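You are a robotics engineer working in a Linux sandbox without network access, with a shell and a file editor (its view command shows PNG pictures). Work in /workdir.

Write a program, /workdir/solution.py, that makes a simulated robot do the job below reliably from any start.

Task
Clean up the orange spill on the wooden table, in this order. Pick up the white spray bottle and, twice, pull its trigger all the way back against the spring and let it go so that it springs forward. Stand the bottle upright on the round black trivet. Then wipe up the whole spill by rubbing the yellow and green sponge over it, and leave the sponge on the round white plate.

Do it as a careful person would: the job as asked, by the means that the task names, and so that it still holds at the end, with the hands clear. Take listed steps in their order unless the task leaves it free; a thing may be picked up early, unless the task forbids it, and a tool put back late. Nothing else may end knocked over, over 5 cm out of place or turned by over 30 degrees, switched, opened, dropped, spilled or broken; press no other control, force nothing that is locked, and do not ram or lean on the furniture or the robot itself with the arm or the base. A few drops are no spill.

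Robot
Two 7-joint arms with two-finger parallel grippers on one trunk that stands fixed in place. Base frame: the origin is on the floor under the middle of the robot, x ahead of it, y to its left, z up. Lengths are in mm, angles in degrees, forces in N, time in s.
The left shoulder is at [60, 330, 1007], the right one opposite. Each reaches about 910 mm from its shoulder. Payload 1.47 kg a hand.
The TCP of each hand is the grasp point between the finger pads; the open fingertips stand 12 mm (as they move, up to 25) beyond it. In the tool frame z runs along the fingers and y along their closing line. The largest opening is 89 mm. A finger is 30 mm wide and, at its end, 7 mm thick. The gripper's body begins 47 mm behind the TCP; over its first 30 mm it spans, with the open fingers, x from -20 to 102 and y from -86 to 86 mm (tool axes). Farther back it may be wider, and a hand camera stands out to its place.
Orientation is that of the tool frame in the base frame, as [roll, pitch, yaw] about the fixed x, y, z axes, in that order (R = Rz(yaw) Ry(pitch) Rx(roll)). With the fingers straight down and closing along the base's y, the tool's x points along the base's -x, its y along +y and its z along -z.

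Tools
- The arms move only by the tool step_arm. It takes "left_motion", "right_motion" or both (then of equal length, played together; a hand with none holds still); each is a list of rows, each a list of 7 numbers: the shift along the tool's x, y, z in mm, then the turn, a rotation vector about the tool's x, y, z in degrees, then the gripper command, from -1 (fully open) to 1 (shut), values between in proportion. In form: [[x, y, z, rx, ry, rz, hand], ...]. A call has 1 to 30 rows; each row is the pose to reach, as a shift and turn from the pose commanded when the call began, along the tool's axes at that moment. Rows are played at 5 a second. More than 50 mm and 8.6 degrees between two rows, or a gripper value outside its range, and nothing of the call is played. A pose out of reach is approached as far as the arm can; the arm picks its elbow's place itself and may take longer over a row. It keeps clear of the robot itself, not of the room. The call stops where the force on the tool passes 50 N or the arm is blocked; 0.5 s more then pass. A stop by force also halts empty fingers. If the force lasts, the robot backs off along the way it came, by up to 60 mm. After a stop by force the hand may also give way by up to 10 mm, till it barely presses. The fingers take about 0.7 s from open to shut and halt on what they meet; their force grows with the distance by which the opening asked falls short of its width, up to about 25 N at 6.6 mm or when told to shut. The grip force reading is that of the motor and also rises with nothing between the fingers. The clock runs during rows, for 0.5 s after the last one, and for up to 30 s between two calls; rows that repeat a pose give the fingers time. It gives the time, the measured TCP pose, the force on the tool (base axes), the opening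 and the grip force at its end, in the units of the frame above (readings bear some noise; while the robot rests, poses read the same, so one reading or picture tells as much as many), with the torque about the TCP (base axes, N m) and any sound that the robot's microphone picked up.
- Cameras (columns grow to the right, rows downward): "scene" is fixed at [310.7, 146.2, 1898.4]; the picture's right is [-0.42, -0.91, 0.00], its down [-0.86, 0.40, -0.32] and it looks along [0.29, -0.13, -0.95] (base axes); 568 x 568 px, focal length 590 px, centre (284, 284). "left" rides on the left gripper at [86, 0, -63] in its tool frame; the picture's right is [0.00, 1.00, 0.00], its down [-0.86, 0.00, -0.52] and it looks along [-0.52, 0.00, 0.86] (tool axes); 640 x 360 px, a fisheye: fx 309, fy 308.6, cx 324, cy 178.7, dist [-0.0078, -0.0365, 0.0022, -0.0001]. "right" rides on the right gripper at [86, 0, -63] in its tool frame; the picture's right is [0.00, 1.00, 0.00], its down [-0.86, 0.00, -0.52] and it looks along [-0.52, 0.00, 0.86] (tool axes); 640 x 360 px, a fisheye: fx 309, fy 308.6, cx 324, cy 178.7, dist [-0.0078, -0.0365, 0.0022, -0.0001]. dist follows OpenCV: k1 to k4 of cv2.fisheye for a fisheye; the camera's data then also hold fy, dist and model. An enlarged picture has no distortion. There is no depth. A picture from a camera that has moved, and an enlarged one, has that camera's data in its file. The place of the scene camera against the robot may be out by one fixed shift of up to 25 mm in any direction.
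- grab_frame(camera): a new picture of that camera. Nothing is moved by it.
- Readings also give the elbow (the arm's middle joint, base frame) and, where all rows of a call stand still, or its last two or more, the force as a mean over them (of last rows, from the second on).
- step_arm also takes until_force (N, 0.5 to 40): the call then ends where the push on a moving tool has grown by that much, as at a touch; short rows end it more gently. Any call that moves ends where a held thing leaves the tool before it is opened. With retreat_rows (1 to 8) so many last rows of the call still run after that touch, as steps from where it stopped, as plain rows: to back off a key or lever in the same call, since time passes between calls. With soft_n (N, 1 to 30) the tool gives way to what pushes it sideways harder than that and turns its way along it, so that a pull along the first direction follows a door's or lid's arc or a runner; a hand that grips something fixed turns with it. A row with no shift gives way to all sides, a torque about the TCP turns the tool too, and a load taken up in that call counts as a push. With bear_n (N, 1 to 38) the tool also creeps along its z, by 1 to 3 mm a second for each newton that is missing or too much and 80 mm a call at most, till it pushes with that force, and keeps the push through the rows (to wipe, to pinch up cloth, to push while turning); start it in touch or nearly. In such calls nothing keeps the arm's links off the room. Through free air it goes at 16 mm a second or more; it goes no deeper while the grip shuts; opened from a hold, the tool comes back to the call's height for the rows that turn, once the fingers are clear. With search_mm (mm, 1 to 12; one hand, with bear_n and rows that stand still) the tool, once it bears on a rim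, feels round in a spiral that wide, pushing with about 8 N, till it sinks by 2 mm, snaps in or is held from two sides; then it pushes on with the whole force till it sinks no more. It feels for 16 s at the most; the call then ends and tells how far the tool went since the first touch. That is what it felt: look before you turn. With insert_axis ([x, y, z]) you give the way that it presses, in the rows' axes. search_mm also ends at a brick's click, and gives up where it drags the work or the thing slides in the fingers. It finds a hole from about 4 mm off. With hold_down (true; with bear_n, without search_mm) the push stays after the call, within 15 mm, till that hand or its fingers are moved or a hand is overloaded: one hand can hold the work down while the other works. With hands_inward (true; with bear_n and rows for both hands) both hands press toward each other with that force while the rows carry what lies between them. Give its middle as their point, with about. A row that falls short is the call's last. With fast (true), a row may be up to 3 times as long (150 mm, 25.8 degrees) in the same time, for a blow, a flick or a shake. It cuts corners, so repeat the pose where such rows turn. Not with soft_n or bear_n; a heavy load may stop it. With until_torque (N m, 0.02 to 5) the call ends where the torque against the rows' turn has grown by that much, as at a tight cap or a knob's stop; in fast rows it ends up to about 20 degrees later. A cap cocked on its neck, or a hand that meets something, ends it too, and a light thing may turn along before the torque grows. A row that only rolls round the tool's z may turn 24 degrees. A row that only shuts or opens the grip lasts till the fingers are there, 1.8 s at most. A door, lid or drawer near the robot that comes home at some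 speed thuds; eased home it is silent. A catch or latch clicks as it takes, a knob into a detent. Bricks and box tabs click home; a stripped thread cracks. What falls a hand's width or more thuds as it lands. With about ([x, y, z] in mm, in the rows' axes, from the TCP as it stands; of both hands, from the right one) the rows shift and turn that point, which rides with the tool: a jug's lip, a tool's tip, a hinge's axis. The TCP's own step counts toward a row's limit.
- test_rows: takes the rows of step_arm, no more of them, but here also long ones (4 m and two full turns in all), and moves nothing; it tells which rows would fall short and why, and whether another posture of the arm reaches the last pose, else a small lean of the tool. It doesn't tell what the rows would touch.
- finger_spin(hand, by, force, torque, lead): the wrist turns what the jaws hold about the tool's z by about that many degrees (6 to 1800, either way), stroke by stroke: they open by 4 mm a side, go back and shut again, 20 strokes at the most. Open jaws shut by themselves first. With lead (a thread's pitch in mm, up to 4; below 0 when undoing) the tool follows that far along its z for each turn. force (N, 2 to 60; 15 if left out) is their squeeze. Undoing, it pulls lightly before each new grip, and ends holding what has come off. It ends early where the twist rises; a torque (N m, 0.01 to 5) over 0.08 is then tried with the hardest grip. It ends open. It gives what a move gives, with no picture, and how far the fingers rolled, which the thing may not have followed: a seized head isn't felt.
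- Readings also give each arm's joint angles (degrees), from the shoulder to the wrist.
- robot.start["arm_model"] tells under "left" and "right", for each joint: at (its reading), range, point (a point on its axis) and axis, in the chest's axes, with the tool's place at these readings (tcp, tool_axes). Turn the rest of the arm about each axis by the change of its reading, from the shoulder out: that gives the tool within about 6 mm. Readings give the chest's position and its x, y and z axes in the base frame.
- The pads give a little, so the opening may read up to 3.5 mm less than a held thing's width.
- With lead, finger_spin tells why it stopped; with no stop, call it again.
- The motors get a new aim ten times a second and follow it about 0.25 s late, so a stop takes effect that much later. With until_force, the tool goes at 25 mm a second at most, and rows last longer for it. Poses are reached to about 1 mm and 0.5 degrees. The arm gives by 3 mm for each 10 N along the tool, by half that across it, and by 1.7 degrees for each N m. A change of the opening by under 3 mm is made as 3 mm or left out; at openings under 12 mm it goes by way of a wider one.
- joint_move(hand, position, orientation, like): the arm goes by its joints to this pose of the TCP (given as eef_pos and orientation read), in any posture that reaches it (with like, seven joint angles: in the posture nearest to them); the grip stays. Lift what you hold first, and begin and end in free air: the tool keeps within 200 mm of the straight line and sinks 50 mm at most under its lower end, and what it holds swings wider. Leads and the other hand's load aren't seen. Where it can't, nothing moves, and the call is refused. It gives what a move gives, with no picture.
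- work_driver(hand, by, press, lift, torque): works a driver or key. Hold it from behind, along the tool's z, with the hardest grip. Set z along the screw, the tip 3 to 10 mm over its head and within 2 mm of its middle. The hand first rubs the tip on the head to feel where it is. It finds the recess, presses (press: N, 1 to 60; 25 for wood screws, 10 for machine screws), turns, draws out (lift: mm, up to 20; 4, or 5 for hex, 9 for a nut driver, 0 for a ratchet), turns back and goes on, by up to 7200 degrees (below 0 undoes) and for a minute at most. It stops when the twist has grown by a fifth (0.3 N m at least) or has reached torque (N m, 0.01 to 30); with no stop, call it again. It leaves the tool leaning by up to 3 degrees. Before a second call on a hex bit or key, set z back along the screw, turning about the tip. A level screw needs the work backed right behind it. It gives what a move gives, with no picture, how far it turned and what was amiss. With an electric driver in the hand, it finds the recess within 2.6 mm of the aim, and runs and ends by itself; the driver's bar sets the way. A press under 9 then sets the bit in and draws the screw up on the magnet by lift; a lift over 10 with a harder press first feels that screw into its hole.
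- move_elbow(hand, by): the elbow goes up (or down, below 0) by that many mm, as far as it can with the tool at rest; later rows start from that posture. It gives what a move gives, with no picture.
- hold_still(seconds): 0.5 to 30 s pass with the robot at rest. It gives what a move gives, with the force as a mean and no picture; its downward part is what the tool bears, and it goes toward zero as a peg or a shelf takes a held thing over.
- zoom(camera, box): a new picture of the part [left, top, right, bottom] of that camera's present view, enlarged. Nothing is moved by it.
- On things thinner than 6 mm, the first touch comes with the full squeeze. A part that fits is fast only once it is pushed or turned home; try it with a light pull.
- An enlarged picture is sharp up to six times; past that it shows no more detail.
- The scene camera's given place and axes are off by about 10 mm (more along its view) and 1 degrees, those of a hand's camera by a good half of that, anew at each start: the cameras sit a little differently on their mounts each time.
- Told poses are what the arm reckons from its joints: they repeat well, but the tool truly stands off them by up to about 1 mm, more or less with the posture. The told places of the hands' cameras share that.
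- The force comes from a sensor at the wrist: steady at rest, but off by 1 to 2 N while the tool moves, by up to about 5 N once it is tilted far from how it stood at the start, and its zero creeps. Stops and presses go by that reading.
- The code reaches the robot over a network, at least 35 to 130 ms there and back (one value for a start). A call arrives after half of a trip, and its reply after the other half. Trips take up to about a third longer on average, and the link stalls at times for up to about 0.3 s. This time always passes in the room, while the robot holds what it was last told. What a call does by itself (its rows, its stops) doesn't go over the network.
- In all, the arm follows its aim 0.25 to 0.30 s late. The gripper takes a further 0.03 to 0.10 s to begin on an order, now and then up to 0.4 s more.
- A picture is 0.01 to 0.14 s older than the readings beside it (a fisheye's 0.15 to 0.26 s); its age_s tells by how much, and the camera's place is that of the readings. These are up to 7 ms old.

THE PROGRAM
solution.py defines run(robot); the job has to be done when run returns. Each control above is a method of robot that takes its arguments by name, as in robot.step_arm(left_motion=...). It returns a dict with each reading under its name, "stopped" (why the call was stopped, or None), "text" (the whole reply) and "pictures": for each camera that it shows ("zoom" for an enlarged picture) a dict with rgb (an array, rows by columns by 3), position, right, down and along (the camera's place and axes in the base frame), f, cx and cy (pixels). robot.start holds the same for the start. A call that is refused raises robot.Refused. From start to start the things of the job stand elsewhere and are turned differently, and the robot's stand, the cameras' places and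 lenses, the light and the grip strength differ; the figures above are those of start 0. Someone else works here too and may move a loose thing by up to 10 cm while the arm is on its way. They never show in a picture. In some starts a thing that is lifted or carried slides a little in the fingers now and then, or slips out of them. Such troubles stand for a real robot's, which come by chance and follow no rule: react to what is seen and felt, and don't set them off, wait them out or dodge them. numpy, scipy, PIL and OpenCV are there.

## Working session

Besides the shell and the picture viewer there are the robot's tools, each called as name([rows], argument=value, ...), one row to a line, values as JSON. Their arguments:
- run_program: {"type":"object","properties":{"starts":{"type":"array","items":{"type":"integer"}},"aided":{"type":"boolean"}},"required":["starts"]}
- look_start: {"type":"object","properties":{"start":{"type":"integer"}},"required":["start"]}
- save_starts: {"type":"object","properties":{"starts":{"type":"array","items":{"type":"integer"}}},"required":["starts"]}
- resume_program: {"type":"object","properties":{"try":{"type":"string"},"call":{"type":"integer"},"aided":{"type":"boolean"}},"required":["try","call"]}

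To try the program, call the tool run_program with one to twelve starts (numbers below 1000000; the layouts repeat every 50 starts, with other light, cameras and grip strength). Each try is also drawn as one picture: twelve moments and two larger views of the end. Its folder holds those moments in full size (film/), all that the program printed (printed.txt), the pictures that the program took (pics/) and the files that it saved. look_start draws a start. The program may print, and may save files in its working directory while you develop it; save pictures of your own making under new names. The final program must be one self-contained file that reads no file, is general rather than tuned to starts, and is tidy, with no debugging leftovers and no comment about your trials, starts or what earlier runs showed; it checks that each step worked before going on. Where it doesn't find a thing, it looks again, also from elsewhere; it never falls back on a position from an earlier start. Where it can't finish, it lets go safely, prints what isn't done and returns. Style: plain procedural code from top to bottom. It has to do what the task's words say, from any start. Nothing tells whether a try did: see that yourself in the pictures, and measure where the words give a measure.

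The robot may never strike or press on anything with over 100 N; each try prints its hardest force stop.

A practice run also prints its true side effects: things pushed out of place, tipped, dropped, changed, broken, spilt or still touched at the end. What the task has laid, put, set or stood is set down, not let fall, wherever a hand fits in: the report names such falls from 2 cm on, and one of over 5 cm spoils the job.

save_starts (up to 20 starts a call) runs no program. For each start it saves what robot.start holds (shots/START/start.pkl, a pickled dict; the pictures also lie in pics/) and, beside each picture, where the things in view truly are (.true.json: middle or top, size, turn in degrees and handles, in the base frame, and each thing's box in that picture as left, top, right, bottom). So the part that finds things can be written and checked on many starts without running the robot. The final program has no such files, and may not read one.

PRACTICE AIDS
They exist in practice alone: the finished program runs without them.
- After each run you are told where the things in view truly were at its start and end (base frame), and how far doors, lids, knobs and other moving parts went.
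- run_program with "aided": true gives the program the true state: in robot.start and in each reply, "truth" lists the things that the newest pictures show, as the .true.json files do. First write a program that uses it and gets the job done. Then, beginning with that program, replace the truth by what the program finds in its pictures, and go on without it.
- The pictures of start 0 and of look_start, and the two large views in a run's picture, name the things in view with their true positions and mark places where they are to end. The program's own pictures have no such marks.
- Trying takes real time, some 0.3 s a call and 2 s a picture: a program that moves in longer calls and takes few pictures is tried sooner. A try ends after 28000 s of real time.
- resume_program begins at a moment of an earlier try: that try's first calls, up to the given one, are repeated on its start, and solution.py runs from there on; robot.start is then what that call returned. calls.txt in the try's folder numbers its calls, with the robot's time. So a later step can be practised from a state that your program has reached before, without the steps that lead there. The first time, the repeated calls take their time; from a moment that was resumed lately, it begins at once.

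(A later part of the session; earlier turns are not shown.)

View /workdir/runs/010_start2/film.png

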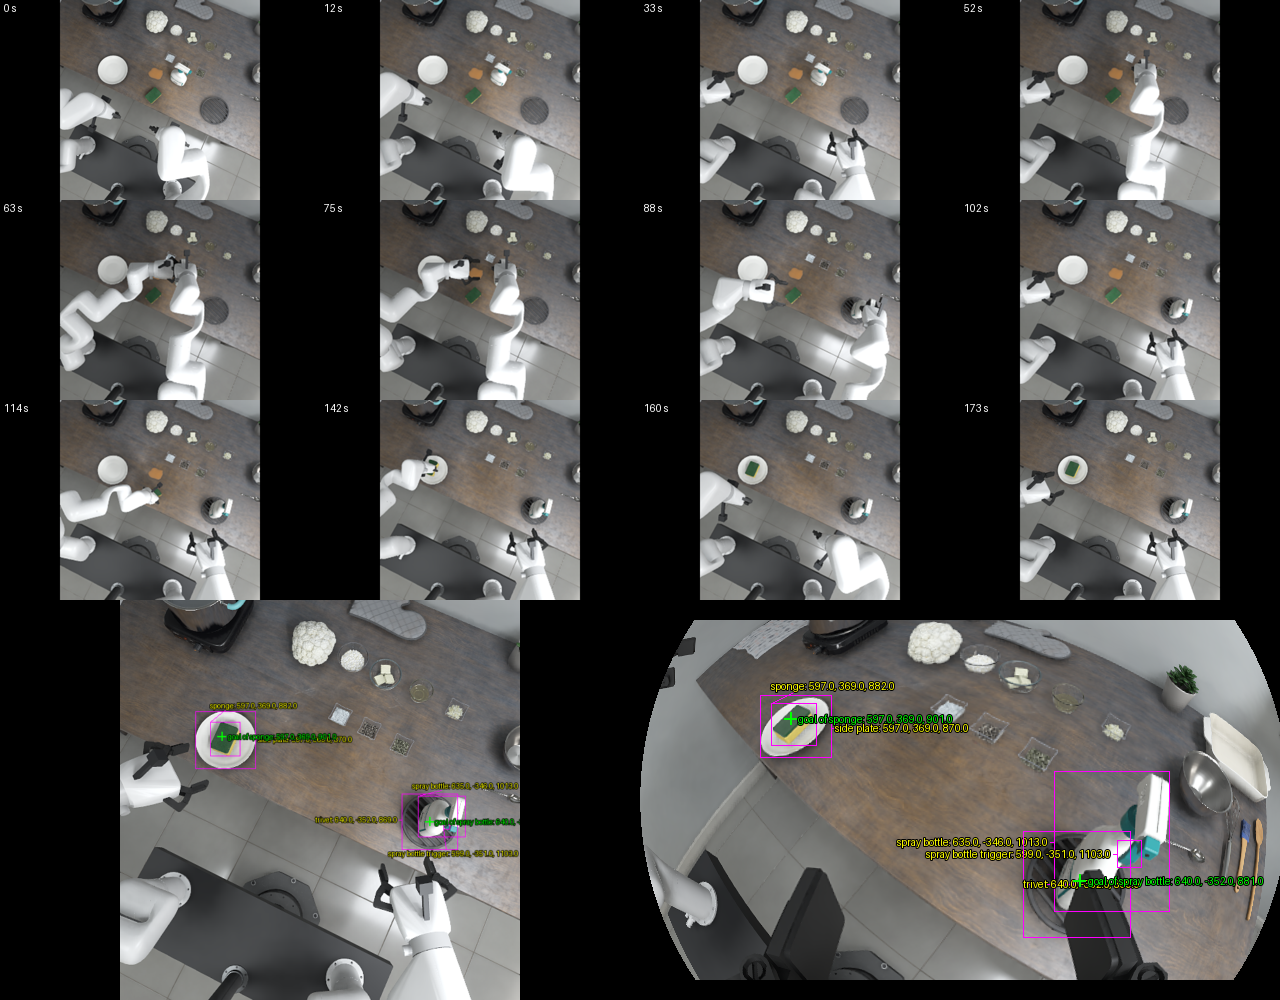

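```bash
cd /workdir; wc dev/core.py; sed -n 1,420p dev/core.py
```

```text
  878  5050 39987 dev/core.py
"""Work the spray bottle's trigger twice, stand it on the trivet, wipe up the spill and leave the sponge on the plate.

The right hand holds the bottle by its head while the left one pinches the trigger against the collar;
the left hand then does the wiping. A hand's pose is [x, y, z, heading, dip]: the fingers point along
the heading, dip degrees below level, and close along a level line.
"""
import itertools

import cv2
import numpy as np
from scipy.ndimage import maximum_filter
from scipy.optimize import least_squares, minimize
from scipy.signal import fftconvolve
from scipy.spatial.transform import Rotation

UP = np.array([0.0, 0.0, 1.0])
HANDS = ("left", "right")
SHOULDER = {"left": np.array([60.0, 330, 1007]), "right": np.array([60.0, -330, 1007])}
OPEN, SHUT = -1.0, 1.0

# Poses of the left hand from which the table is surveyed; the right hand mirrors them.
SURVEY = [(380, 220, 1250, -170, 90), (450, 250, 1230, -110, 55), (560, 300, 1250, -65, 25), (440, 260, 1250, -35, 28)]
HOME = SURVEY[-1]
HOME_JOINTS = [5, -50, -5, 137, 43, 46, -55]
WORK_AREA = (300, 960, -700, 620)
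CELL = 2.0

TRIVET_RADIUS, TRIVET_HEIGHT = 90, 18
PLATE_RADIUS, PLATE_HEIGHT, PLATE_FLOOR = 100, 20, 6
SPONGE_LENGTH, SPONGE_WIDTH, SPONGE_HEIGHT = 90, 60, 32
SPONGE_SQUEEZE = 1 - 2 * 44 / 89
CARRY_HEIGHT = 40

# Places on the bottle: x toward the nozzle, z up the neck from the foot.
HEAD = np.array([0, 0, 240.0])
GRIP_POINT = np.array([0, 0, 260.0])
PINCH_POINT = np.array([9.5, 0, 205])
TRIGGER_PIVOT = np.array([35.5, 0, 248])
TEAL_MARKS = np.array([[0, 0, 216.0], [51, 0, 259], [43, 0, 220]])
TEAL, WHITE = 0, 1

# Ways in which a fit may move the bottle: (0 to 2 shift, 3 to 5 turn, in its own axes; first step).
ON_FOOT = [(0, 6), (1, 6), (5, 8)]
IN_FINGERS = [(0, 5), (2, 5), (4, 4)]
FREELY = [(0, 5), (1, 5), (2, 6), (3, 4), (4, 4), (5, 6)]

rig = {}


# ---------------------------------------------------------------- geometry and cameras

def turn(axis, degrees):
    return Rotation.from_rotvec(np.asarray(axis, float) * degrees, degrees=True).as_matrix()


def wrap(angle):
    return (angle + 180) % 360 - 180


def bearing(vector):
    return np.degrees(np.arctan2(vector[1], vector[0]))


def apart(one, other):
    return np.linalg.norm((one - other)[:2])


def tool_axes(pose):
    return turn(UP, pose[3]) @ turn([0, 1, 0], pose[4]) @ np.array([[0, 0, 1], [0, -1, 0], [1, 0, 0]])


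def backed(pose, distance):
    """The pose drawn back along the fingers."""
    return np.r_[pose[:3] - distance * tool_axes(pose)[:, 2], pose[3:]]


def raised(pose, height):
    return pose + np.array([0, 0, height, 0, 0])


def in_reach(hand, pose):
    """Whether the arm spans the way from its shoulder to the wrist, which lies 247 mm back and 76 mm aside."""
    span = backed(pose, 247)[:3] - SHOULDER[hand]
    along = span @ tool_axes(pose)[:, 2]
    return np.hypot(along, np.sqrt(span @ span - along ** 2) - 76) < 625


def mounted(picture, error):
    """The picture with its camera's mounting error (a shift and a turn, in the camera's axes) taken out."""
    axes = np.array([picture["right"], picture["down"], picture["along"]])
    return dict(picture, eye=picture["position"] + error[:3] @ axes, axes=turn(error[3:], 1) @ axes)


def project(view, points):
    """Fisheye pixel (column, row) of each point."""
    x, y, z = np.moveaxis((points - view["eye"]) @ view["axes"].T, -1, 0)
    radius = np.hypot(x, y) + 1e-9
    angle = np.minimum(np.arctan2(radius, z), 1.3)
    scale = angle * np.polyval([*view["dist"][::-1], 1], angle ** 2) / radius
    return np.stack([view["cx"] - 0.5 + view["f"] * scale * x, view["cy"] - 0.5 + view["fy"] * scale * y], -1)


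def grid(area, step, height):
    x, y = np.meshgrid(np.arange(area[0], area[1], step), np.arange(area[2], area[3], step), indexing="ij")
    return np.stack([x, y, np.full(x.shape, height)], -1).astype(float)


def around(point, radius):
    return point[0] - radius, point[0] + radius, point[1] - radius, point[1] + radius


def sample(view, image, points):
    """What an image of this view shows at each point of a grid; 0 outside the picture."""
    return cv2.remap(image, project(view, points).astype(np.float32), None, cv2.INTER_LINEAR)


def blur(image, sigma):
    return cv2.GaussianBlur(image.astype(np.float32), (0, 0), sigma)


def plan_view(view, points):
    return sample(view, blur(view["rgb"], 0.7), points)


def grain_matches(one, other, reach):
    """Pairs of cells at which the same patch of wood grain shows in two plan views."""
    half, far, pairs = 20, 20 + reach, []
    shown = cv2.blur((one[1] & other[1]).astype(np.float32), (2 * half, 2 * half)) > 0.99
    for i, j in itertools.product(range(far, shown.shape[0] - far, 24), range(far, shown.shape[1] - far, 30)):
        if not shown[i, j]:
            continue
        fit = cv2.matchTemplate(other[0][i - far:i + far + 1, j - far:j + far + 1],
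                                one[0][i - half:i + half + 1, j - half:j + half + 1], cv2.TM_CCOEFF_NORMED)
        u, v = np.unravel_index(fit.argmax(), fit.shape)
        if fit[u, v] > 0.5 and 0 < u < 2 * reach and 0 < v < 2 * reach:
            before, after = fit[[u - 1, u], [v, v - 1]], fit[[u + 1, u], [v, v + 1]]
            fine = (after - before) / (4 * fit[u, v] - 2 * after - 2 * before + 1e-9)
            pairs.append([[i, j], [i + u - reach, j + v - reach] + fine])
    return np.array(pairs).reshape(-1, 2, 2)


def calibrate(pictures):
    """Find the cameras' mounting errors and the table's height, so that the wood grain agrees in all views."""
    def views_for(x):
        return [mounted(p, x[:6] if p["hand"] == "left" else x[6:12]) for p in pictures]

    def on_table(view, rays, height):
        rays = rays @ view["axes"]
        return (view["eye"] + rays * (height - view["eye"][2]) / rays[:, 2:])[:, :2]

    def misfit(x):
        views = views_for(x)
        gaps = [on_table(views[a], rays_a, x[12]) - on_table(views[b], rays_b, x[12]) for a, rays_a, b, rays_b in matches]
        return np.r_[np.concatenate(gaps).ravel(), (x - start) / spread]

    x = start = np.r_[np.zeros(12), rig["table"]]
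    spread = np.r_[np.tile([10, 10, 10, 1, 1, 1], 2), 50]
    for reach, tolerance in ((20, 5.0), (6, 1.5), (3, 1.0)):
        views, cells, grains, matches = views_for(x), grid(WORK_AREA, CELL, x[12]), [], []
        for view in views:
            plan = plan_view(view, cells)
            grain = plan[..., 0] - 0.6 * plan[..., 2]
            grain = blur(grain, 0.8) - blur(grain, 4)
            grains.append((grain / (np.sqrt(blur(grain ** 2, 5)) + 0.3), plan.sum(-1) > 60))
        for a, b in itertools.combinations(range(len(views)), 2):
            points = cells[0, 0] + CELL * grain_matches(grains[a], grains[b], reach) @ np.eye(2, 3)
            matches.append((a, (points[:, 0] - views[a]["eye"]) @ views[a]["axes"].T,
                            b, (points[:, 1] - views[b]["eye"]) @ views[b]["axes"].T))
        result = least_squares(misfit, x, loss="cauchy", f_scale=tolerance, x_scale="jac")
        x = result.x
    if np.sum(np.abs(result.fun) < 1.5) < 600:
        return None
    rig["mount"], rig["table"] = {"left": x[:6], "right": x[6:12]}, x[12]
    return views_for(x)


# ---------------------------------------------------------------- finding the bottle

def ring(z, half_x, half_y, power=1.0):
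    angles = np.linspace(0, 2 * np.pi, 16, endpoint=False)
    circle = np.column_stack([np.cos(angles), np.sin(angles)])
    return np.column_stack([np.sign(circle) * abs(circle) ** power * [half_x, half_y], np.full(16, z)])


def slab(outline, half_y):
    return np.array([[x, y, z] for x, z in outline for y in (-half_y, half_y)], float)


# Convex parts: body, neck, collar, stem, head, tail, nozzle and the two halves of the trigger.
BOTTLE_PARTS = [
    (WHITE, np.r_[ring(2, 50, 26, 0.75), ring(50, 53, 29, 0.75), ring(100, 52, 28, 0.75),
                  ring(125, 43, 25, 0.8), ring(172, 16, 15)]),
    (WHITE, np.r_[ring(170, 15, 15), ring(206, 14, 14)]),
    (TEAL, np.r_[ring(206, 16.5, 16.5), ring(226, 16.5, 16.5)]),
    (TEAL, np.r_[ring(226, 11, 11), ring(237, 11, 11)]),
    (WHITE, slab([(-38, 237), (-35, 257), (-25, 269), (5, 269.5), (44.5, 268), (44.5, 247), (10, 237)], 12)),
    (WHITE, slab([(-40, 224), (-38, 240), (-18, 240), (-33, 224)], 12)),
    (TEAL, slab([(44.5, 252), (44.5, 266.5), (57, 266.5), (57, 252)], 7.5)),
    (TEAL, slab([(33, 243), (41, 245), (47, 218), (41, 218)], 6)),
    (TEAL, slab([(47, 218), (41, 218), (38, 201), (43, 200)], 6)),
]


def colour_cues(view):
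    """How surely each pixel is teal, and white, from -1 to 1; 0 where a black finger may hide them."""
    if "cues" not in view:
        rgb = blur(view["rgb"], 0.7)
        teal = np.clip((rgb[..., 1:].min(-1) - rgb[..., 0]) / (rgb.max(-1) + 10) / 0.15 - 2, -1, 1)
        light = rgb.min(-1) - 2 * np.maximum(rgb[..., 0] - rgb[..., 2], 0)
        usual = np.median(light[rgb.max(-1) > 40])
        white = np.clip((light / usual - 1.3) / 0.3, -1, 1)
        hidden = (rgb.max(-1) < 0.55 * usual) & (teal < 0)
        view["cues"] = np.dstack([teal, np.maximum(white, teal)]) * ~hidden[..., None]
    return view["cues"]


def bottle_score(views, foot, axes, trigger=0.0):
    """How well a drawing of the bottle agrees with the views, and the share of its teal that they bear out."""
    parts = [corners for _, corners in BOTTLE_PARTS]
    parts[-2:] = [(corners - TRIGGER_PIVOT) @ turn([0, 1, 0], trigger).T + TRIGGER_PIVOT for corners in parts[-2:]]
    points, ends = foot + np.concatenate(parts) @ axes.T, np.cumsum([len(part) for part in parts])[:-1]
    score = found = drawn = 0.0
    for view in views:
        pixels = project(view, points)
        low, high = np.clip([pixels.min(0) - 2, pixels.max(0) + 3], 0, view["rgb"].shape[1::-1]).astype(int)
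        if np.any(high <= low):
            continue
        cues = colour_cues(view)[low[1]:high[1], low[0]:high[0]]
        canvas = np.zeros(cues.shape, np.uint8)
        outlines = np.split(np.round((pixels - low) * 16).astype(np.int32), ends)
        eye = (view["eye"] - foot) @ axes
        for k in np.argsort([-np.linalg.norm(np.clip(eye, part.min(0), part.max(0)) - eye) for part in parts]):
            colour = (255, 0) if BOTTLE_PARTS[k][0] == TEAL else (0, 255)
            cv2.fillConvexPoly(canvas, cv2.convexHull(outlines[k]), colour, cv2.LINE_AA, 4)
        score += np.dot(cv2.sumElems(canvas * cues)[:2], [1, 0.1]) / 255
        found += np.sum(canvas[..., TEAL] * (cues[..., TEAL] > 0)) / 255
        drawn += np.sum(canvas[..., TEAL] * (cues[..., TEAL] != 0)) / 255
    return score, found / (drawn + 20)


def fit_bottle(views, foot, axes, moves, trigger=0.0):
    """Shift and turn the drawing of the bottle, in the given ways, till it agrees best with the views."""
    def placed(x):
        change = np.zeros(6)
        change[[way for way, _ in moves]] = x * [step for _, step in moves]
        turned = axes @ turn(change[3:], 1)
        return foot + axes @ (HEAD + change[:3]) - turned @ HEAD, turned

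    x = np.zeros(len(moves))
    for size in (1.0, -0.5):
        options = {"initial_simplex": x + size * np.eye(len(x) + 1, len(x), -1),
                   "xatol": 0.06, "fatol": np.inf, "maxfev": 40 * len(x)}
        x = minimize(lambda y: -bottle_score(views, *placed(y), trigger)[0], x, method="Nelder-Mead", options=options).x
    foot, axes = placed(x)
    score, match = bottle_score(views, foot, axes, trigger)
    return {"foot": foot, "axes": axes, "score": score, "match": match,
            "lean": np.degrees(np.arccos(np.clip(axes[2, 2], -1, 1)))}


def likely_bottles(views, height, attitude):
    """Poses of a bottle with its foot at this height that would put its teal parts where the views show teal."""
    step, yaws, votes = 6, np.arange(0, 360, 12), []
    for mark in TEAL_MARKS @ attitude.T:
        cells = grid(WORK_AREA, step, height + mark[2])
        teal = [sample(view, blur(np.maximum(colour_cues(view)[..., TEAL], 0), 1.5), cells) for view in views]
        votes.append(blur(sum(teal), 0.8))
    total = np.array([sum(np.roll(vote, -np.round(mark[:2] / step).astype(int), (0, 1))
                          for vote, mark in zip(votes, TEAL_MARKS @ (turn(UP, yaw) @ attitude).T)) for yaw in yaws])
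    peaks = np.argwhere((total == maximum_filter(total, (1, 5, 5))) & (total > 0.25 * total.max()))
    peaks = sorted(peaks.tolist(), key=lambda peak: -total[tuple(peak)])[:80]
    return [(np.r_[cells[i, j, :2], height], turn(UP, yaws[k]) @ attitude) for k, i, j in peaks]


def find_bottle(views, last=None):
    """The bottle where it rests, on the table or on the trivet."""
    levels = rig["table"] + np.array([0, TRIVET_HEIGHT])
    poses = [pose for level in levels for pose in likely_bottles(views, level, np.eye(3))]
    poses += [pose for side in (90, -90) for pose in likely_bottles(views, levels[0] + 28, turn([1, 0, 0], side))]
    poses.sort(key=lambda pose: -bottle_score(views, *pose)[0])
    poses = poses[:3] + ([(last["foot"], last["axes"])] if last else [])
    fits = [fit_bottle(views, foot, axes, ON_FOOT if axes[2, 2] > 0.5 else IN_FINGERS) for foot, axes in poses]
    if not fits:
        return None
    best = max(fits, key=lambda fit: fit["score"])
    free = fit_bottle(views, best["foot"], best["axes"], FREELY)
    if free["lean"] < 5:
        head, upright = free["foot"] + free["axes"] @ HEAD, turn(UP, bearing(free["axes"][:, 0]))
        best = max((fit_bottle(views, np.r_[head[:2], level], upright, ON_FOOT) for level in levels),
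                   key=lambda fit: fit["score"])
    elif free["score"] > 1.1 * best["score"]:
        best = free
    return best if best["match"] > 0.55 else None


# ---------------------------------------------------------------- finding the flat things

def offsets(radius):
    """Place of each cell of a square kernel from its middle, as x + iy."""
    steps = np.arange(-int(radius / CELL), int(radius / CELL) + 1) * CELL
    return steps[:, None] + 1j * steps[None, :]


def average(plan, kernel):
    """Mean of the plan under the kernel, for each place of the kernel."""
    return fftconvolve(plan, np.conj(kernel[::-1, ::-1]), "same") / np.abs(kernel).sum()


def edge_directions(views, cells):
    """Direction of the edges in the plan views, as complex numbers of twice its angle."""
    edges = shown = 0
    for view in views:
        plan = plan_view(view, cells)
        seen = cv2.erode(np.uint8(plan.sum(-1) > 50), np.ones((5, 5)))
        down, across = np.gradient(np.log(blur(plan.mean(-1), 0.6) + 10))
        slope = down + 1j * across
        edges, shown = edges + seen * slope ** 2 / (abs(slope) ** 2 + 0.03 ** 2), shown + seen
    return edges / (shown + 0.2)


def roundness(edges, inner, outer):
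    """For each middle, how well the edges between two radii follow a circle, sector by sector."""
    z = offsets(outer)
    band = np.exp(2j * np.angle(z)) * (abs(z) > inner) * (abs(z) < outer)
    sectors = np.floor(np.angle(z) / (np.pi / 6)) % 12
    return np.mean([np.sqrt(np.maximum(average(edges, band * (sectors == k)).real, 0)) for k in range(12)], 0) ** 2


def best_cell(cells, score, least):
    best = np.unravel_index(score.argmax(), score.shape)
    return cells[best] if score[best] > least else None


def find_trivet(views):
    """Middle of the trivet's top: a round rim with parallel bars inside."""
    cells = grid(WORK_AREA, CELL, rig["table"] + TRIVET_HEIGHT - 2)
    edges = edge_directions(views, cells)
    bars = abs(average(edges, 1.0 * (abs(offsets(TRIVET_RADIUS)) < TRIVET_RADIUS - 15)))
    middle = best_cell(cells, roundness(edges, TRIVET_RADIUS - 11, TRIVET_RADIUS + 2) * np.minimum(bars / 0.15, 1), 0.19)
    return None if middle is None else middle + 2 * UP


def find_plate(views):
    """Middle of the plate's floor: a round rim, white inside."""
    cells = grid(WORK_AREA, CELL, rig["table"] + PLATE_HEIGHT)
    white = np.max([sample(view, colour_cues(view)[..., WHITE], cells) > 0.5 for view in views], 0)
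    white = average(1.0 * white, 1.0 * (abs(offsets(PLATE_RADIUS)) < PLATE_RADIUS - 10))
    rim = roundness(edge_directions(views, cells), PLATE_RADIUS - 4, PLATE_RADIUS + 2)
    middle = best_cell(cells, rim * np.minimum(white / 0.5, 1), 0.4)
    return None if middle is None else middle - (PLATE_HEIGHT - PLATE_FLOOR) * UP


def greenness(rgb):
    return np.clip((rgb[..., 1] - rgb[..., ::2].max(-1)) / (rgb[..., 1] + 10) / 0.08 - 1.8, -1, 1)


def find_sponge(views, base=0):
    """Middle of the sponge's green top and the heading of its long side, if it lies this far over the table."""
    cells, z = grid(WORK_AREA, CELL, rig["table"] + base + SPONGE_HEIGHT), offsets(60)
    green = shown = 0
    for view in views:
        plan = plan_view(view, cells)
        seen = (greenness(plan) > 0) | (plan.max(-1) > 45)
        green, shown = green + greenness(plan) * seen, shown + seen
    green = green / (shown + 0.1)
    middle = np.unravel_index(average(green, 1.0 * (abs(z) < 35)).argmax(), green.shape)
    near = tuple(slice(max(k - 60, 0), k + 60) for k in middle)
    scores = {}
    for heading in range(0, 180, 3):
        along = z * np.exp(-1j * np.radians(heading))
        depth = np.minimum(SPONGE_LENGTH / 2 - abs(along.real), SPONGE_WIDTH / 2 - abs(along.imag))
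        scores[heading] = average(green[near], np.clip(depth / CELL + 0.5, 0, 1))
    heading = max(scores, key=lambda k: scores[k].max())
    top = best_cell(cells[near], scores[heading], 0.35)
    return None if top is None else {"top": top, "heading": heading}


def orangeness(plan):
    red, green, blue = np.moveaxis(plan, -1, 0)
    return (red - blue) / (red + 10) * (green < 0.78 * red) * (red > 50)


def find_spill(views):
    """The points of the table that the spill covers, and how orange it is."""
    cells = grid(WORK_AREA, CELL, rig["table"])
    orange = np.sort([blur(orangeness(plan_view(view, cells)), 0.7) for view in views], 0)[-min(3, len(views))]
    core = cv2.erode(orange, np.uint8(abs(offsets(16)) <= 16))
    seed = np.unravel_index(core.argmax(), core.shape)
    level = float(orange[seed])
    if core[seed] < 0.38:
        return None
    _, labels = cv2.connectedComponents(cv2.morphologyEx(np.uint8(orange > 0.78 * level), cv2.MORPH_OPEN, np.ones((5, 5))))
    points = cells[labels == labels[seed]]
    return {"points": points, "level": level} if labels[seed] and np.ptp(points, axis=0).max() < 200 else None


def spill_left(views, spill):
    """Points of the spill's patch that any of the views still shows orange, and the share of the patch in sight."""
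    cells = grid(around(spill["points"].mean(0), 120), 1.0, rig["table"])
    patch = np.zeros(cells.shape[:2], np.uint8)
    corners = np.round(spill["points"] - cells[0, 0])[:, 1::-1].astype(np.int32)
    cv2.fillConvexPoly(patch, cv2.convexHull(corners), 1)
    plans = [plan_view(view, cells) for view in views]
    orange = np.max([orangeness(plan) for plan in plans], 0) > 0.82 * spill["level"]
    wood = np.max([(plan.max(-1) > 50) & (greenness(plan) < 0) for plan in plans], 0)
    return cells[orange & (cv2.dilate(patch, np.ones((17, 17))) > 0)], wood[patch > 0].mean()


# ---------------------------------------------------------------- moving and looking

def tool(hand):
    """Measured place and axes of a hand's tool."""
    reading = rig["reading"]
    return (np.array(reading[hand + "_eef_pos"], float),
            Rotation.from_euler("xyz", reading[hand + "_orientation"], degrees=True).as_matrix())


def pose_of(hand):
    place, axes = tool(hand)
    return np.r_[place, bearing([-axes[1, 1], axes[0, 1]]), bearing([axes[2, 0], -axes[2, 2]])]
```

```bash
cd /workdir; sed -n 420,900p dev/core.py
```

```text
def gap(hand):
    return rig["reading"][hand + "_finger_gap"]


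def play(robot, paths, **options):
    """Take the hands through their lists of poses; tells why the arms stopped early, or None."""
    for first in range(0, max(map(len, paths.values())), 28):
        for hand, path in paths.items():
            place, axes = tool(hand)
            options[hand + "_motion"] = [
                np.r_[(pose[:3] - place) @ axes, Rotation.from_matrix(axes.T @ tool_axes(pose)).as_rotvec(degrees=True),
                      rig["grip"][hand]].tolist() for pose in path[first:first + 28]]
        rig["reading"] = robot.step_arm(**options)
        if rig["reading"]["stopped"]:
            return rig["reading"]["stopped"]
    return None


def way_to(hand, goal):
    way = goal - pose_of(hand)
    return np.r_[way[:3], wrap(way[3:])]


def glide(robot, goals, step, **options):
    """Move the hands straight to their goals, by this many mm a row at most."""
    ways = {hand: way_to(hand, goal) for hand, goal in goals.items()}
    rows = max(max(np.linalg.norm(way[:3]) / step, np.linalg.norm(way[3:]) / min(step / 3, 7)) for way in ways.values())
    shares = np.linspace(0, 1, int(rows) + 2)[1:, None]
    return play(robot, {hand: pose_of(hand) + shares * way for hand, way in ways.items()}, **options)


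def go(robot, step=30, **goals):
    """Move the hands to their goals; false if a push or a slip ended the move."""
    goals = {hand: np.array(goal, float) for hand, goal in goals.items()}
    for tolerance in (2.5, 4, 8):
        if glide(robot, goals, step):
            return False
        if all(np.linalg.norm(way_to(hand, goal)) < tolerance for hand, goal in goals.items()):
            return True
    raise RuntimeError("an arm can't reach its goal")


def set_grip(robot, hand, grip):
    rig["grip"][hand] = grip
    rig["reading"] = robot.step_arm(**{hand + "_motion": [[0, 0, 0, 0, 0, 0, grip]] * 3})


def mirrored(hand, pose):
    return np.array(pose, float) * ([1, 1, 1, 1, 1] if hand == "left" else [1, -1, 1, -1, 1])


def take_home_posture(robot, hand):
    home = mirrored(hand, HOME)
    angles = Rotation.from_matrix(tool_axes(home)).as_euler("xyz", degrees=True)
    rig["reading"] = robot.joint_move(hand=hand, position=home[:3].tolist(), orientation=angles.tolist(), like=HOME_JOINTS)


def go_home(robot, *hands):
    """Bring the hands to their resting poses, high over the table, and unwind an arm that has twisted."""
    go(robot, **{hand: mirrored(hand, HOME) for hand in hands})
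    for hand in hands:
        if np.abs(np.array(rig["reading"][hand + "_joint angles"]) - HOME_JOINTS).max() > 60:
            take_home_posture(robot, hand)


def look(robot, *hands):
    rig["reading"] = robot.hold_still(seconds=0.5)
    return [mounted(dict(robot.grab_frame(camera=hand)["pictures"][hand], hand=hand), rig["mount"][hand]) for hand in hands]


def survey(robot, *hands):
    """Views of the table from all sides, taken with these hands."""
    go_home(robot, *hands)
    views = []
    for pose in SURVEY:
        go(robot, **{hand: mirrored(hand, pose) for hand in hands})
        views += look(robot, *hands)
    return views


def seek(robot, name, finder, views, free_hands=HANDS):
    """What the finder makes of these views, or else of new ones from elsewhere."""
    thing = finder(views)
    for _ in range(2):
        if thing is None:
            thing = finder(survey(robot, *free_hands))
    if thing is None:
        raise RuntimeError(f"the {name} isn't to be seen")
    return thing


def lower(robot, hand, depth, force):
    """Lower the hand till what it holds touches down; false if it meets nothing or loses it."""
    stopped = glide(robot, {hand: raised(pose_of(hand), -depth)}, 3, until_force=force)
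    return bool(stopped) and "left the tool" not in stopped


def release(robot, hand):
    set_grip(robot, hand, OPEN)
    go(robot, 20, **{hand: backed(pose_of(hand), 110)})
    rig["held"][hand] = None


# ---------------------------------------------------------------- the bottle

def bottle_grip(bottle):
    """Pose of the right hand with the bottle's head between its fingers, from behind or from the front."""
    point = bottle["foot"] + bottle["axes"] @ GRIP_POINT
    outward = bearing(point - SHOULDER["right"])
    off = (bearing(bottle["axes"][:, 0]) - outward + 90) % 180 - 90
    for askew in range(0, 45, 5):
        pose = np.r_[point, outward + off - np.sign(off) * min(askew, abs(off)), 45]
        if in_reach("right", pose) and in_reach("right", backed(pose, 100)):
            return pose
    raise RuntimeError("the bottle is out of reach")


def held_bottle():
    """Foot and axes of the bottle in the right hand."""
    place, axes = tool("right")
    return place + axes @ rig["held"]["right"][0], axes @ rig["held"]["right"][1]


def note_hold(bottle):
    place, axes = tool("right")
    rig["held"]["right"] = (bottle["foot"] - place) @ axes, axes.T @ bottle["axes"]


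def carrying_pose(foot, heading):
    """Pose of the right hand that has the bottle upright with its foot here."""
    offset, axes = rig["held"]["right"]
    pose = np.r_[0, 0, 0, heading, bearing([axes[0, 2], -axes[2, 2]])]
    return np.r_[foot - tool_axes(pose) @ offset, pose[3:]]


def bears_bottle():
    return 15 < gap("right") < 36 and rig["reading"]["right_force"][2] < rig["unladen"] - 4


def check_hold(views, trigger=0.0):
    """Measure how the bottle sits in the right hand; false if it is gone or has slid to the fingers' ends."""
    foot, axes = held_bottle()
    start = max((foot + axes @ [x, 0, z] for x in (0, -10, 10, -20, 20) for z in (0, -10, -20, -30, -40)),
                key=lambda place: bottle_score(views, place, axes, trigger)[0])
    bottle = fit_bottle(views, start, axes, IN_FINGERS, trigger)
    if bottle["match"] < 0.4 or not 15 < gap("right") < 36:
        return False
    note_hold(bottle)
    slide = (tool("right")[0] - bottle["foot"]) @ bottle["axes"] - GRIP_POINT
    return slide[2] < 16 and abs(slide[0]) < 22 and bottle["lean"] < 15


def pick_up_bottle(robot, bottle):
    """Close in on the head, looking on the way, grip it and lift; false if it has been moved or didn't come along."""
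    for distance in (100, 50):
        go(robot, right=backed(bottle_grip(bottle), distance))
        seen = find_bottle(look(robot, *HANDS), bottle)
        if seen is None or apart(seen["foot"], bottle["foot"]) > 12 or seen["axes"][:, 0] @ bottle["axes"][:, 0] < 0.97:
            go(robot, right=backed(pose_of("right"), 110 - distance))
            return False
        bottle = seen
    grip = bottle_grip(bottle)
    go(robot, 15, right=grip)
    if bottle_score(look(robot, *HANDS), bottle["foot"], bottle["axes"])[1] < 0.4:
        release(robot, "right")
        return False
    rig["unladen"] = rig["reading"]["right_force"][2]
    set_grip(robot, "right", SHUT)
    place, axes = tool("right")
    side = axes[:, 1] * np.sign(axes[:, 1] @ bottle["axes"][:, 1])
    nozzle = np.cross(side, bottle["axes"][:, 2])
    nozzle /= np.linalg.norm(nozzle)
    aligned = np.column_stack([nozzle, side, np.cross(nozzle, side)])
    note_hold({"foot": place - aligned @ GRIP_POINT, "axes": aligned})
    if 20 < gap("right") < 29:
        foot = np.r_[bottle["foot"][:2], rig["table"] + CARRY_HEIGHT]
        if go(robot, 10, right=carrying_pose(foot, grip[3])) and bears_bottle():
            return True
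    put_bottle_back(robot)
    return False


def put_bottle_back(robot):
    """Stand the bottle where it hangs, if the hand still has it, and draw the hand away."""
    rig["reading"] = robot.hold_still(seconds=0.5)
    if bears_bottle():
        foot = held_bottle()[0]
        go(robot, 10, right=carrying_pose(foot, pose_of("right")[3]))
        lower(robot, "right", foot[2] - rig["table"] + 10, 4)
    release(robot, "right")


def pinch_pose():
    """Pose of the left hand with one finger before the trigger and the other behind the collar."""
    foot, axes = held_bottle()
    return np.r_[foot + axes @ PINCH_POINT, pose_of("right")[3] - 90, 0]


def trigger_angle(views):
    return max(range(-4, 26, 2), key=lambda angle: bottle_score(views, *held_bottle(), angle)[0])


def pull_trigger(robot, done):
    """Turn the bottle's side to the left hand and pinch the trigger till two pulls are done; false if the hold fails."""
    foot = np.r_[held_bottle()[0][:2], rig["table"] + CARRY_HEIGHT]
    for _ in range(20):
        heading = bearing(foot - SHOULDER["left"]) - 35
        if (apart(foot, SHOULDER["left"]) > 520 and in_reach("left", np.r_[foot + PINCH_POINT, heading, 0])
                and in_reach("right", carrying_pose(foot, heading + 90))):
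            break
        foot[:2] += 0.1 * ([600, -80] - foot[:2])
    if not (go(robot, 15, right=carrying_pose(foot, heading + 90)) and bears_bottle()):
        return False
    firm = True
    for _ in range(3):
        for distance, height in ((130, 20), (60, 0), (0, 0)):
            if firm:
                firm = go(robot, 30 if height else 15, left=raised(backed(pinch_pose(), distance), height))
                firm = check_hold(look(robot, "left")) and firm
        while firm and done["pulls"] < 2 and np.linalg.norm((pinch_pose() - pose_of("left"))[:3]) < 8:
            set_grip(robot, "left", SHUT)
            views = look(robot, "left")
            pulled = check_hold(views, 20) and 46 < gap("left") < 57 and trigger_angle(views) > 10
            set_grip(robot, "left", OPEN)
            views = look(robot, "left")
            firm = check_hold(views)
            if not pulled or (firm and trigger_angle(views) > 8):
                break
            done["pulls"] += 1
        go(robot, 15, left=backed(pose_of("left"), max(130 - apart(pose_of("left"), pinch_pose()), 0)))
        if done["pulls"] == 2 or not firm:
            break
    go_home(robot, "left")
    return firm and done["pulls"] == 2


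def watching_pose(point):
    """Pose from which the left camera sees the bottle's side and the table under it."""
    heading = bearing(point - SHOULDER["left"]) - 20
    return backed(np.r_[point[:2], 1230, heading, 0], min(430, apart(point, SHOULDER["left"]) - 380)) + [0, 0, 0, 0, 12]


def stand_on_trivet(robot, trivet):
    """Carry the bottle over the trivet and set it down; false if the hold fails."""
    height = rig["table"] + CARRY_HEIGHT
    for leg in range(6):
        foot = held_bottle()[0]
        short = 150 if leg == 0 else 0
        goal = np.r_[trivet[:2] + (foot - trivet)[:2] * min(short / (apart(foot, trivet) + 1), 1), height]
        heading = bearing(goal - SHOULDER["right"]) + 10
        if foot[2] < height - 4 and not go(robot, 10, right=raised(pose_of("right"), height - foot[2])):
            return False
        if not (go(robot, 15, right=carrying_pose(goal, heading)) and bears_bottle()):
            return False
        go(robot, left=watching_pose(trivet))
        views = look(robot, *HANDS)
        if not (check_hold(views[:1]) and bears_bottle()):
            return False
        seen = seek(robot, "trivet", find_trivet, views, ["left"]) if short else find_trivet(views)
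        trivet = trivet if seen is None else seen
        if apart(held_bottle()[0], trivet) < 15:
            break
    else:
        raise RuntimeError("the bottle can't be brought over the trivet")
    go(robot, 10, right=carrying_pose(np.r_[trivet[:2], held_bottle()[0][2]], heading))
    if not lower(robot, "right", held_bottle()[0][2] - trivet[2] + 10, 4):
        return False
    release(robot, "right")
    return True


def spray(robot, views, done):
    """Work the trigger twice and leave the bottle standing on the trivet."""
    trivet = seek(robot, "trivet", find_trivet, views)
    for _ in range(10):
        bottle = seek(robot, "bottle", find_bottle, views)
        if done["pulls"] == 2:
            trivet = seek(robot, "trivet", find_trivet, views)
            if bottle["lean"] < 5 and apart(bottle["foot"], trivet) < 35:
                done["bottle"] = True
                go_home(robot, *HANDS)
                return bottle
        if bottle["lean"] > 20:
            raise RuntimeError("the bottle has fallen over")
        go_home(robot, "left")
        if pick_up_bottle(robot, bottle):
            if not ((done["pulls"] == 2 or pull_trigger(robot, done)) and stand_on_trivet(robot, trivet)):
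                put_bottle_back(robot)
        views = look(robot, *HANDS)
    raise RuntimeError("the bottle keeps getting away")


# ---------------------------------------------------------------- the sponge

def sponge_grip(sponge, bottle):
    """Pose of the left hand across the sponge's narrow width, clear of the bottle."""
    outward = bearing(sponge["top"] - SHOULDER["left"])
    off = (sponge["heading"] - outward + 100) % 180 - 100
    for askew, dip, way in itertools.product((0, 10, 20), (70, 60), (off, off - 180 * np.sign(off))):
        pose = np.r_[sponge["top"] + UP, outward + way - np.sign(way) * askew, dip]
        clear = min(apart(backed(pose, back)[:3], bottle["foot"]) for back in (0, 140, 280)) > 125
        if abs(way) < 115 and clear and in_reach("left", pose) and in_reach("left", backed(pose, 110)):
            return pose
    raise RuntimeError("the sponge is out of reach")


def holds_sponge(views):
    """Whether the left camera shows the sponge between the fingers, and they press on it."""
    place, axes = tool("left")
    patch = place + grid((-12, 13, -12, 13), 3, 6) @ axes.T
    return greenness(plan_view(views[0], patch)).mean() > 0 and rig["reading"]["left_finger_force"] > 3


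def carry_sponge(robot, point):
    """Lift the sponge clear of the plate's rim and take it over a point; false if it is lost."""
    here = pose_of("left")
    here[2] = rig["table"] + SPONGE_HEIGHT + CARRY_HEIGHT + 2
    there = np.r_[point[:2], here[2], bearing(point - SHOULDER["left"]), here[4]]
    return go(robot, 15, left=here) and go(robot, 15, left=there)


def pick_up_sponge(robot, sponge, bottle, plate):
    """Close in on the sponge, looking on the way, and grip it; false if it has been moved or isn't in the fingers."""
    for distance in (110, 50):
        go(robot, left=backed(sponge_grip(sponge, bottle), distance))
        seen = find_sponge(look(robot, "left"), PLATE_FLOOR * (apart(sponge["top"], plate) < PLATE_RADIUS))
        if seen is None or apart(seen["top"], sponge["top"]) > 15 or abs(wrap(2 * (seen["heading"] - sponge["heading"]))) > 30:
            go(robot, left=backed(pose_of("left"), 200 - distance))
            return False
        sponge = seen
    glide(robot, {"left": sponge_grip(sponge, bottle)}, 10, until_force=6)
    set_grip(robot, "left", SPONGE_SQUEEZE)
    rig["held"]["left"] = True
    if holds_sponge(look(robot, "left")):
        return True
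    release(robot, "left")
    return False


def rubbing_path(points, heading, margin):
    """Lanes along and then across the sponge that take it this far beyond the points on every side."""
    axes = turn(UP, heading)[:2, :2]
    low, high = (points[:, :2] @ axes).min(0), (points[:, :2] @ axes).max(0)
    half = np.maximum((high - low - [SPONGE_LENGTH, SPONGE_WIDTH]) / 2 + margin, 15)
    lanes = [np.linspace(-1, 1, int(2 * size / 20) + 2) for size in half]
    corners = [(end * (-1) ** k, lane) for k, lane in enumerate(lanes[1]) for end in (-1, 1)]
    corners += [(lane * -corners[-1][0], end * (-1) ** k) for k, lane in enumerate(lanes[0]) for end in (1, -1)]
    corners = ((low + high) / 2 + np.array(corners + [(0, 0)]) * half) @ axes.T
    legs = [np.linspace(a, b, int(np.linalg.norm(b - a) / 12) + 2)[1:] for a, b in zip(corners, corners[1:])]
    return np.concatenate([corners[:1], *legs])


def rub(robot, spill, done):
    """Rub till the views show none of the spill; false if the sponge is lost."""
    middle, points = spill["points"].mean(0), spill["points"]
    heading = bearing(middle - SHOULDER["left"])
    for margin in (18, 22, 26, 26):
        path = rubbing_path(points, heading, margin)
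        if not (carry_sponge(robot, np.r_[path[0], 0]) and go(robot, 15, left=np.r_[pose_of("left")[:3], heading, pose_of("left")[4]])
                and lower(robot, "left", CARRY_HEIGHT + 10, 3)):
            return False
        for first in range(0, len(path), 28):
            touching = pose_of("left")
            if play(robot, {"left": [np.r_[point, touching[2:]] for point in path[first:first + 28]]}, bear_n=5):
                return False
        if not carry_sponge(robot, middle + turn(UP, heading) @ [-35, 115, 0]):
            return False
        views = look(robot, *HANDS)
        if not holds_sponge(views):
            return False
        left, in_sight = spill_left(views, spill)
        if len(left) < 6 and in_sight > 0.97:
            done["spill"] = True
            return True
    raise RuntimeError("some of the spill won't come off")


def lay_on_plate(robot, plate):
    """Carry the sponge over the plate and set it down; false if it is lost."""
    for _ in range(4):
        if not carry_sponge(robot, plate):
            return False
        views = look(robot, *HANDS)
        if not holds_sponge(views):
            return False
        plate = seek(robot, "plate", find_plate, views, ["right"])
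        if apart(pose_of("left")[:3], plate) < 15:
            break
    else:
        raise RuntimeError("the sponge can't be brought over the plate")
    if not lower(robot, "left", CARRY_HEIGHT + 5, 2):
        return False
    release(robot, "left")
    return True


def put_sponge_back(robot):
    """Lay the sponge where it hangs, if the hand still has it, and draw the hand away."""
    if holds_sponge(look(robot, "left")):
        lower(robot, "left", max(pose_of("left")[2] - rig["table"] - SPONGE_HEIGHT + 2, 1), 2)
    release(robot, "left")


def wipe(robot, spill, bottle, done):
    """Wipe up the spill and leave the sponge on the plate."""
    views, laid = look(robot, *HANDS), False
    for _ in range(10):
        sponge = seek(robot, "sponge", find_sponge, views)
        plate = seek(robot, "plate", find_plate, views)
        if laid and apart(sponge["top"], plate) < 40:
            done["sponge"] = True
            return
        laid = False
        if pick_up_sponge(robot, sponge, bottle, plate):
            laid = (done["spill"] or rub(robot, spill, done)) and lay_on_plate(robot, plate)
            if not laid:
                put_sponge_back(robot)
        go_home(robot, "left")
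        views = look(robot, *HANDS)
    raise RuntimeError("the sponge keeps getting away")


# ---------------------------------------------------------------- the job

def let_go(robot):
    """Set down whatever the hands hold and raise them."""
    try:
        if rig["held"]["left"]:
            put_sponge_back(robot)
        if apart(pose_of("left"), pose_of("right")) < 100:
            release(robot, "left")
        if rig["held"]["right"]:
            put_bottle_back(robot)
        go_home(robot, *HANDS)
    except (RuntimeError, robot.Refused) as trouble:
        print("The hands can't be cleared:", trouble)


def run(robot):
    rig.update(reading=robot.start, table=860.0, mount={hand: np.zeros(6) for hand in HANDS},
               grip={hand: OPEN for hand in HANDS}, held={hand: None for hand in HANDS})
    done = {"pulls": 0, "bottle": False, "spill": False, "sponge": False}
    try:
        go(robot, **{hand: raised(pose_of(hand), HOME[2] - pose_of(hand)[2]) for hand in HANDS})
        for hand in HANDS:
            take_home_posture(robot, hand)
        views = seek(robot, "table", calibrate, survey(robot, *HANDS))
        spill = seek(robot, "spill", find_spill, views)
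        bottle = spray(robot, views, done)
        wipe(robot, spill, bottle, done)
        go_home(robot, *HANDS)
        print("Done: two pulls, bottle on the trivet, spill wiped up, sponge on the plate.")
    except (RuntimeError, robot.Refused) as trouble:
        let_go(robot)
        steps = {"pull the trigger twice": done["pulls"] == 2, "stand the bottle on the trivet": done["bottle"],
                 "wipe up the spill": done["spill"], "leave the sponge on the plate": done["sponge"]}
        print(f"Stopped because {trouble}. Not done: " + "; ".join(step for step, ok in steps.items() if not ok))
```

```bash
cd /workdir; cat dev/harness.py; cat dev/mk.sh; cat dev/ed.py; cat dev/rec.py; ls runs
```

```text
# ======== development harness
import sys, pickle, time, traceback, functools
REC = []; LOG = []; NOW = {"call": 0, "truth": {}, "depth": 0}
def _fmt(x):
    if isinstance(x, dict):
        if "foot" in x: return "bottle(foot %s yaw %.0f lean %.1f m %.2f s %.0f)" % (np.round(x["foot"], 1), bearing(x["axes"][:, 0]), x.get("lean", 0), x.get("match", 0), x.get("score", 0))
        if "points" in x: return "spill(%s n %d size %s lvl %.2f)" % (x["points"].mean(0).round(), len(x["points"]), np.ptp(x["points"], axis=0), x["level"])
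        if "rgb" in x: return "view"
        return "{" + " ".join(f"{k}:{_fmt(v)}" for k, v in x.items()) + "}"
    if isinstance(x, np.ndarray): return str(np.round(x, 1).tolist()) if x.size < 8 else "n=%d" % len(x)
    if isinstance(x, (list, tuple)): return "[" + " ".join(map(_fmt, x)) + "]"
    if isinstance(x, float): return "%.2f" % x
    return str(x)
def _trace(name, enter=False):
    f = globals()[name]
    @functools.wraps(f)
    def g(*a, **k):
        if enter: print(" " * NOW["depth"] + ">", name, "call", NOW["call"])
        NOW["depth"] += 1
        try: out = f(*a, **k)
        finally: NOW["depth"] -= 1
        extra = ""
        if name == "check_hold": extra = " rel %s truth %s" % (_fmt((tool("right")[0] - held_bottle()[0]) @ held_bottle()[1] - GRIP_POINT), _tr("spray bottle"))
        if name == "find_bottle": extra = " truth " + _tr("spray bottle")
        if name == "find_trivet": extra = " truth " + _tr("trivet")
        if name == "find_plate": extra = " truth " + _tr("side plate")
        if name == "find_sponge": extra = " truth " + _tr("sponge")
        if name == "trigger_angle": extra = " gap %s truth %s" % (gap("left"), NOW["truth"].get("spray bottle trigger", {}).get("now"))
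        if name == "calibrate": out_s = _fmt(rig["mount"]) + " %.1f" % rig["table"] if out else "None"
        else: out_s = _fmt(out)
        print(" " * NOW["depth"] + "<", name, out_s, extra, NOW.pop("score", ""))
        return out
    globals()[name] = g
def _tr(n):
    t = NOW["truth"].get(n)
    return "-" if not t else "%s %s %s" % (t["centre"], (t["yaw"] + 360) % 360 - 180 if "yaw" in t else "", t.get("tilt", ""))
_best_cell = best_cell
def best_cell(cells, score, least):
    NOW["score"] = "score %.2f/%.2f" % (score.max(), least); return _best_cell(cells, score, least)
for _n in "calibrate find_bottle find_trivet find_plate find_sponge find_spill spill_left check_hold trigger_angle holds_sponge lower".split(): _trace(_n)
for _n in "pick_up_bottle put_bottle_back pull_trigger stand_on_trivet pick_up_sponge rub lay_on_plate put_sponge_back survey let_go right_bottle".split():
    if _n in globals(): _trace(_n, True)
class _Robot:
    def __init__(self, robot): self._r = robot; self.start = robot.start; self.Refused = robot.Refused
    def __getattr__(self, name):
        def call(**k):
            NOW["call"] += 1
            r = getattr(self._r, name)(**k)
            for t in r.get("truth") or []: NOW["truth"][t["name"]] = t
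            if name == "grab_frame":
                c = dict(r["pictures"][k["camera"]]); c["rgb"] = cv2.imencode(".png", c["rgb"])[1]
                REC.append(dict(tag=sys._getframe(2).f_code.co_name, call=NOW["call"], name=k["camera"], cam=c, truth=r.get("truth") or [], r={a: b for a, b in rig["reading"].items() if a not in ("pictures", "truth", "arm_model")}))
            if name in ("step_arm", "joint_move"):
                for h in HANDS:
                    if h + "_motion" in k or k.get("hand") == h:
                        rig["reading"] = r
                        print(" " * NOW["depth"] + "  .%d t%.0f %s %s %s j%s F%s gap %s/%s %s %s" % (NOW["call"], r["t"], name[0], h[0], np.round(pose_of(h)).astype(int).tolist(), np.round(r[h + "_joint angles"]).astype(int).tolist(), r[h + "_force"], r[h + "_finger_gap"], r[h + "_finger_force"], "STOP " + r["stopped"][:90] if r["stopped"] else "", r.get("sound", "")))
            return r
        return call
_run = globals().get("dev_run", run)
def run(robot):
    old = sys.stdout
    sys.stdout = open("log.txt", "w", buffering=1)
    try: _run(_Robot(robot))
    except Exception:
        traceback.print_exc(file=sys.stdout); raise
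    finally:
        sys.stdout = old
        pickle.dump(REC, open("rec.pkl", "wb")); pickle.dump({k: rig[k] for k in ("mount", "table")}, open("cal.pkl", "wb"))
        print(open("log.txt").read().strip().split("\n")[-1])
cd /workdir; cat dev/core.py "$@" dev/harness.py > solution.py; python -c "import solution"
def edit(*pairs, f='/workdir/dev/core.py'):
    s=open(f).read()
    for a,b in pairs:
        assert s.count(a)==1,(s.count(a),a)
        s=s.replace(a,b)
    open(f,'w').write(s)
def func(name,new,f='/workdir/dev/core.py'):
    import re
    s=open(f).read(); i=s.index('\ndef %s('%name)+1; m=re.search(r'\n\n\n',s[i:]); j=i+m.start() if m else len(s.rstrip())
    open(f,'w').write(s[:i]+new.strip('\n')+s[j:] if new else s[:i]+s[j+3:])
import pickle,cv2,numpy as np,glob
def load(run):
    R=pickle.load(open(f'/workdir/runs/{run}/rec.pkl','rb'))
    for v in R: v['cam']['rgb']=cv2.imdecode(v['cam']['rgb'],1)
    return R
def tr(v,name):
    for t in v['truth']:
        if t['name']==name: return t
002_start3
003_start3
004_start3
005_start0
005_start1
005_start2
005_start4
005_start5
005_start6
005_start7
005_start8
006_start0
006_start1
006_start2
006_start4
006_start5
006_start6
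006_start7
006_start8
007_start10
007_start9
008_start11
008_start12
008_start13
008_start14
008_start15
008_start16
008_start17
008_start18
008_start19
009_start13
010_start12
010_start2
```

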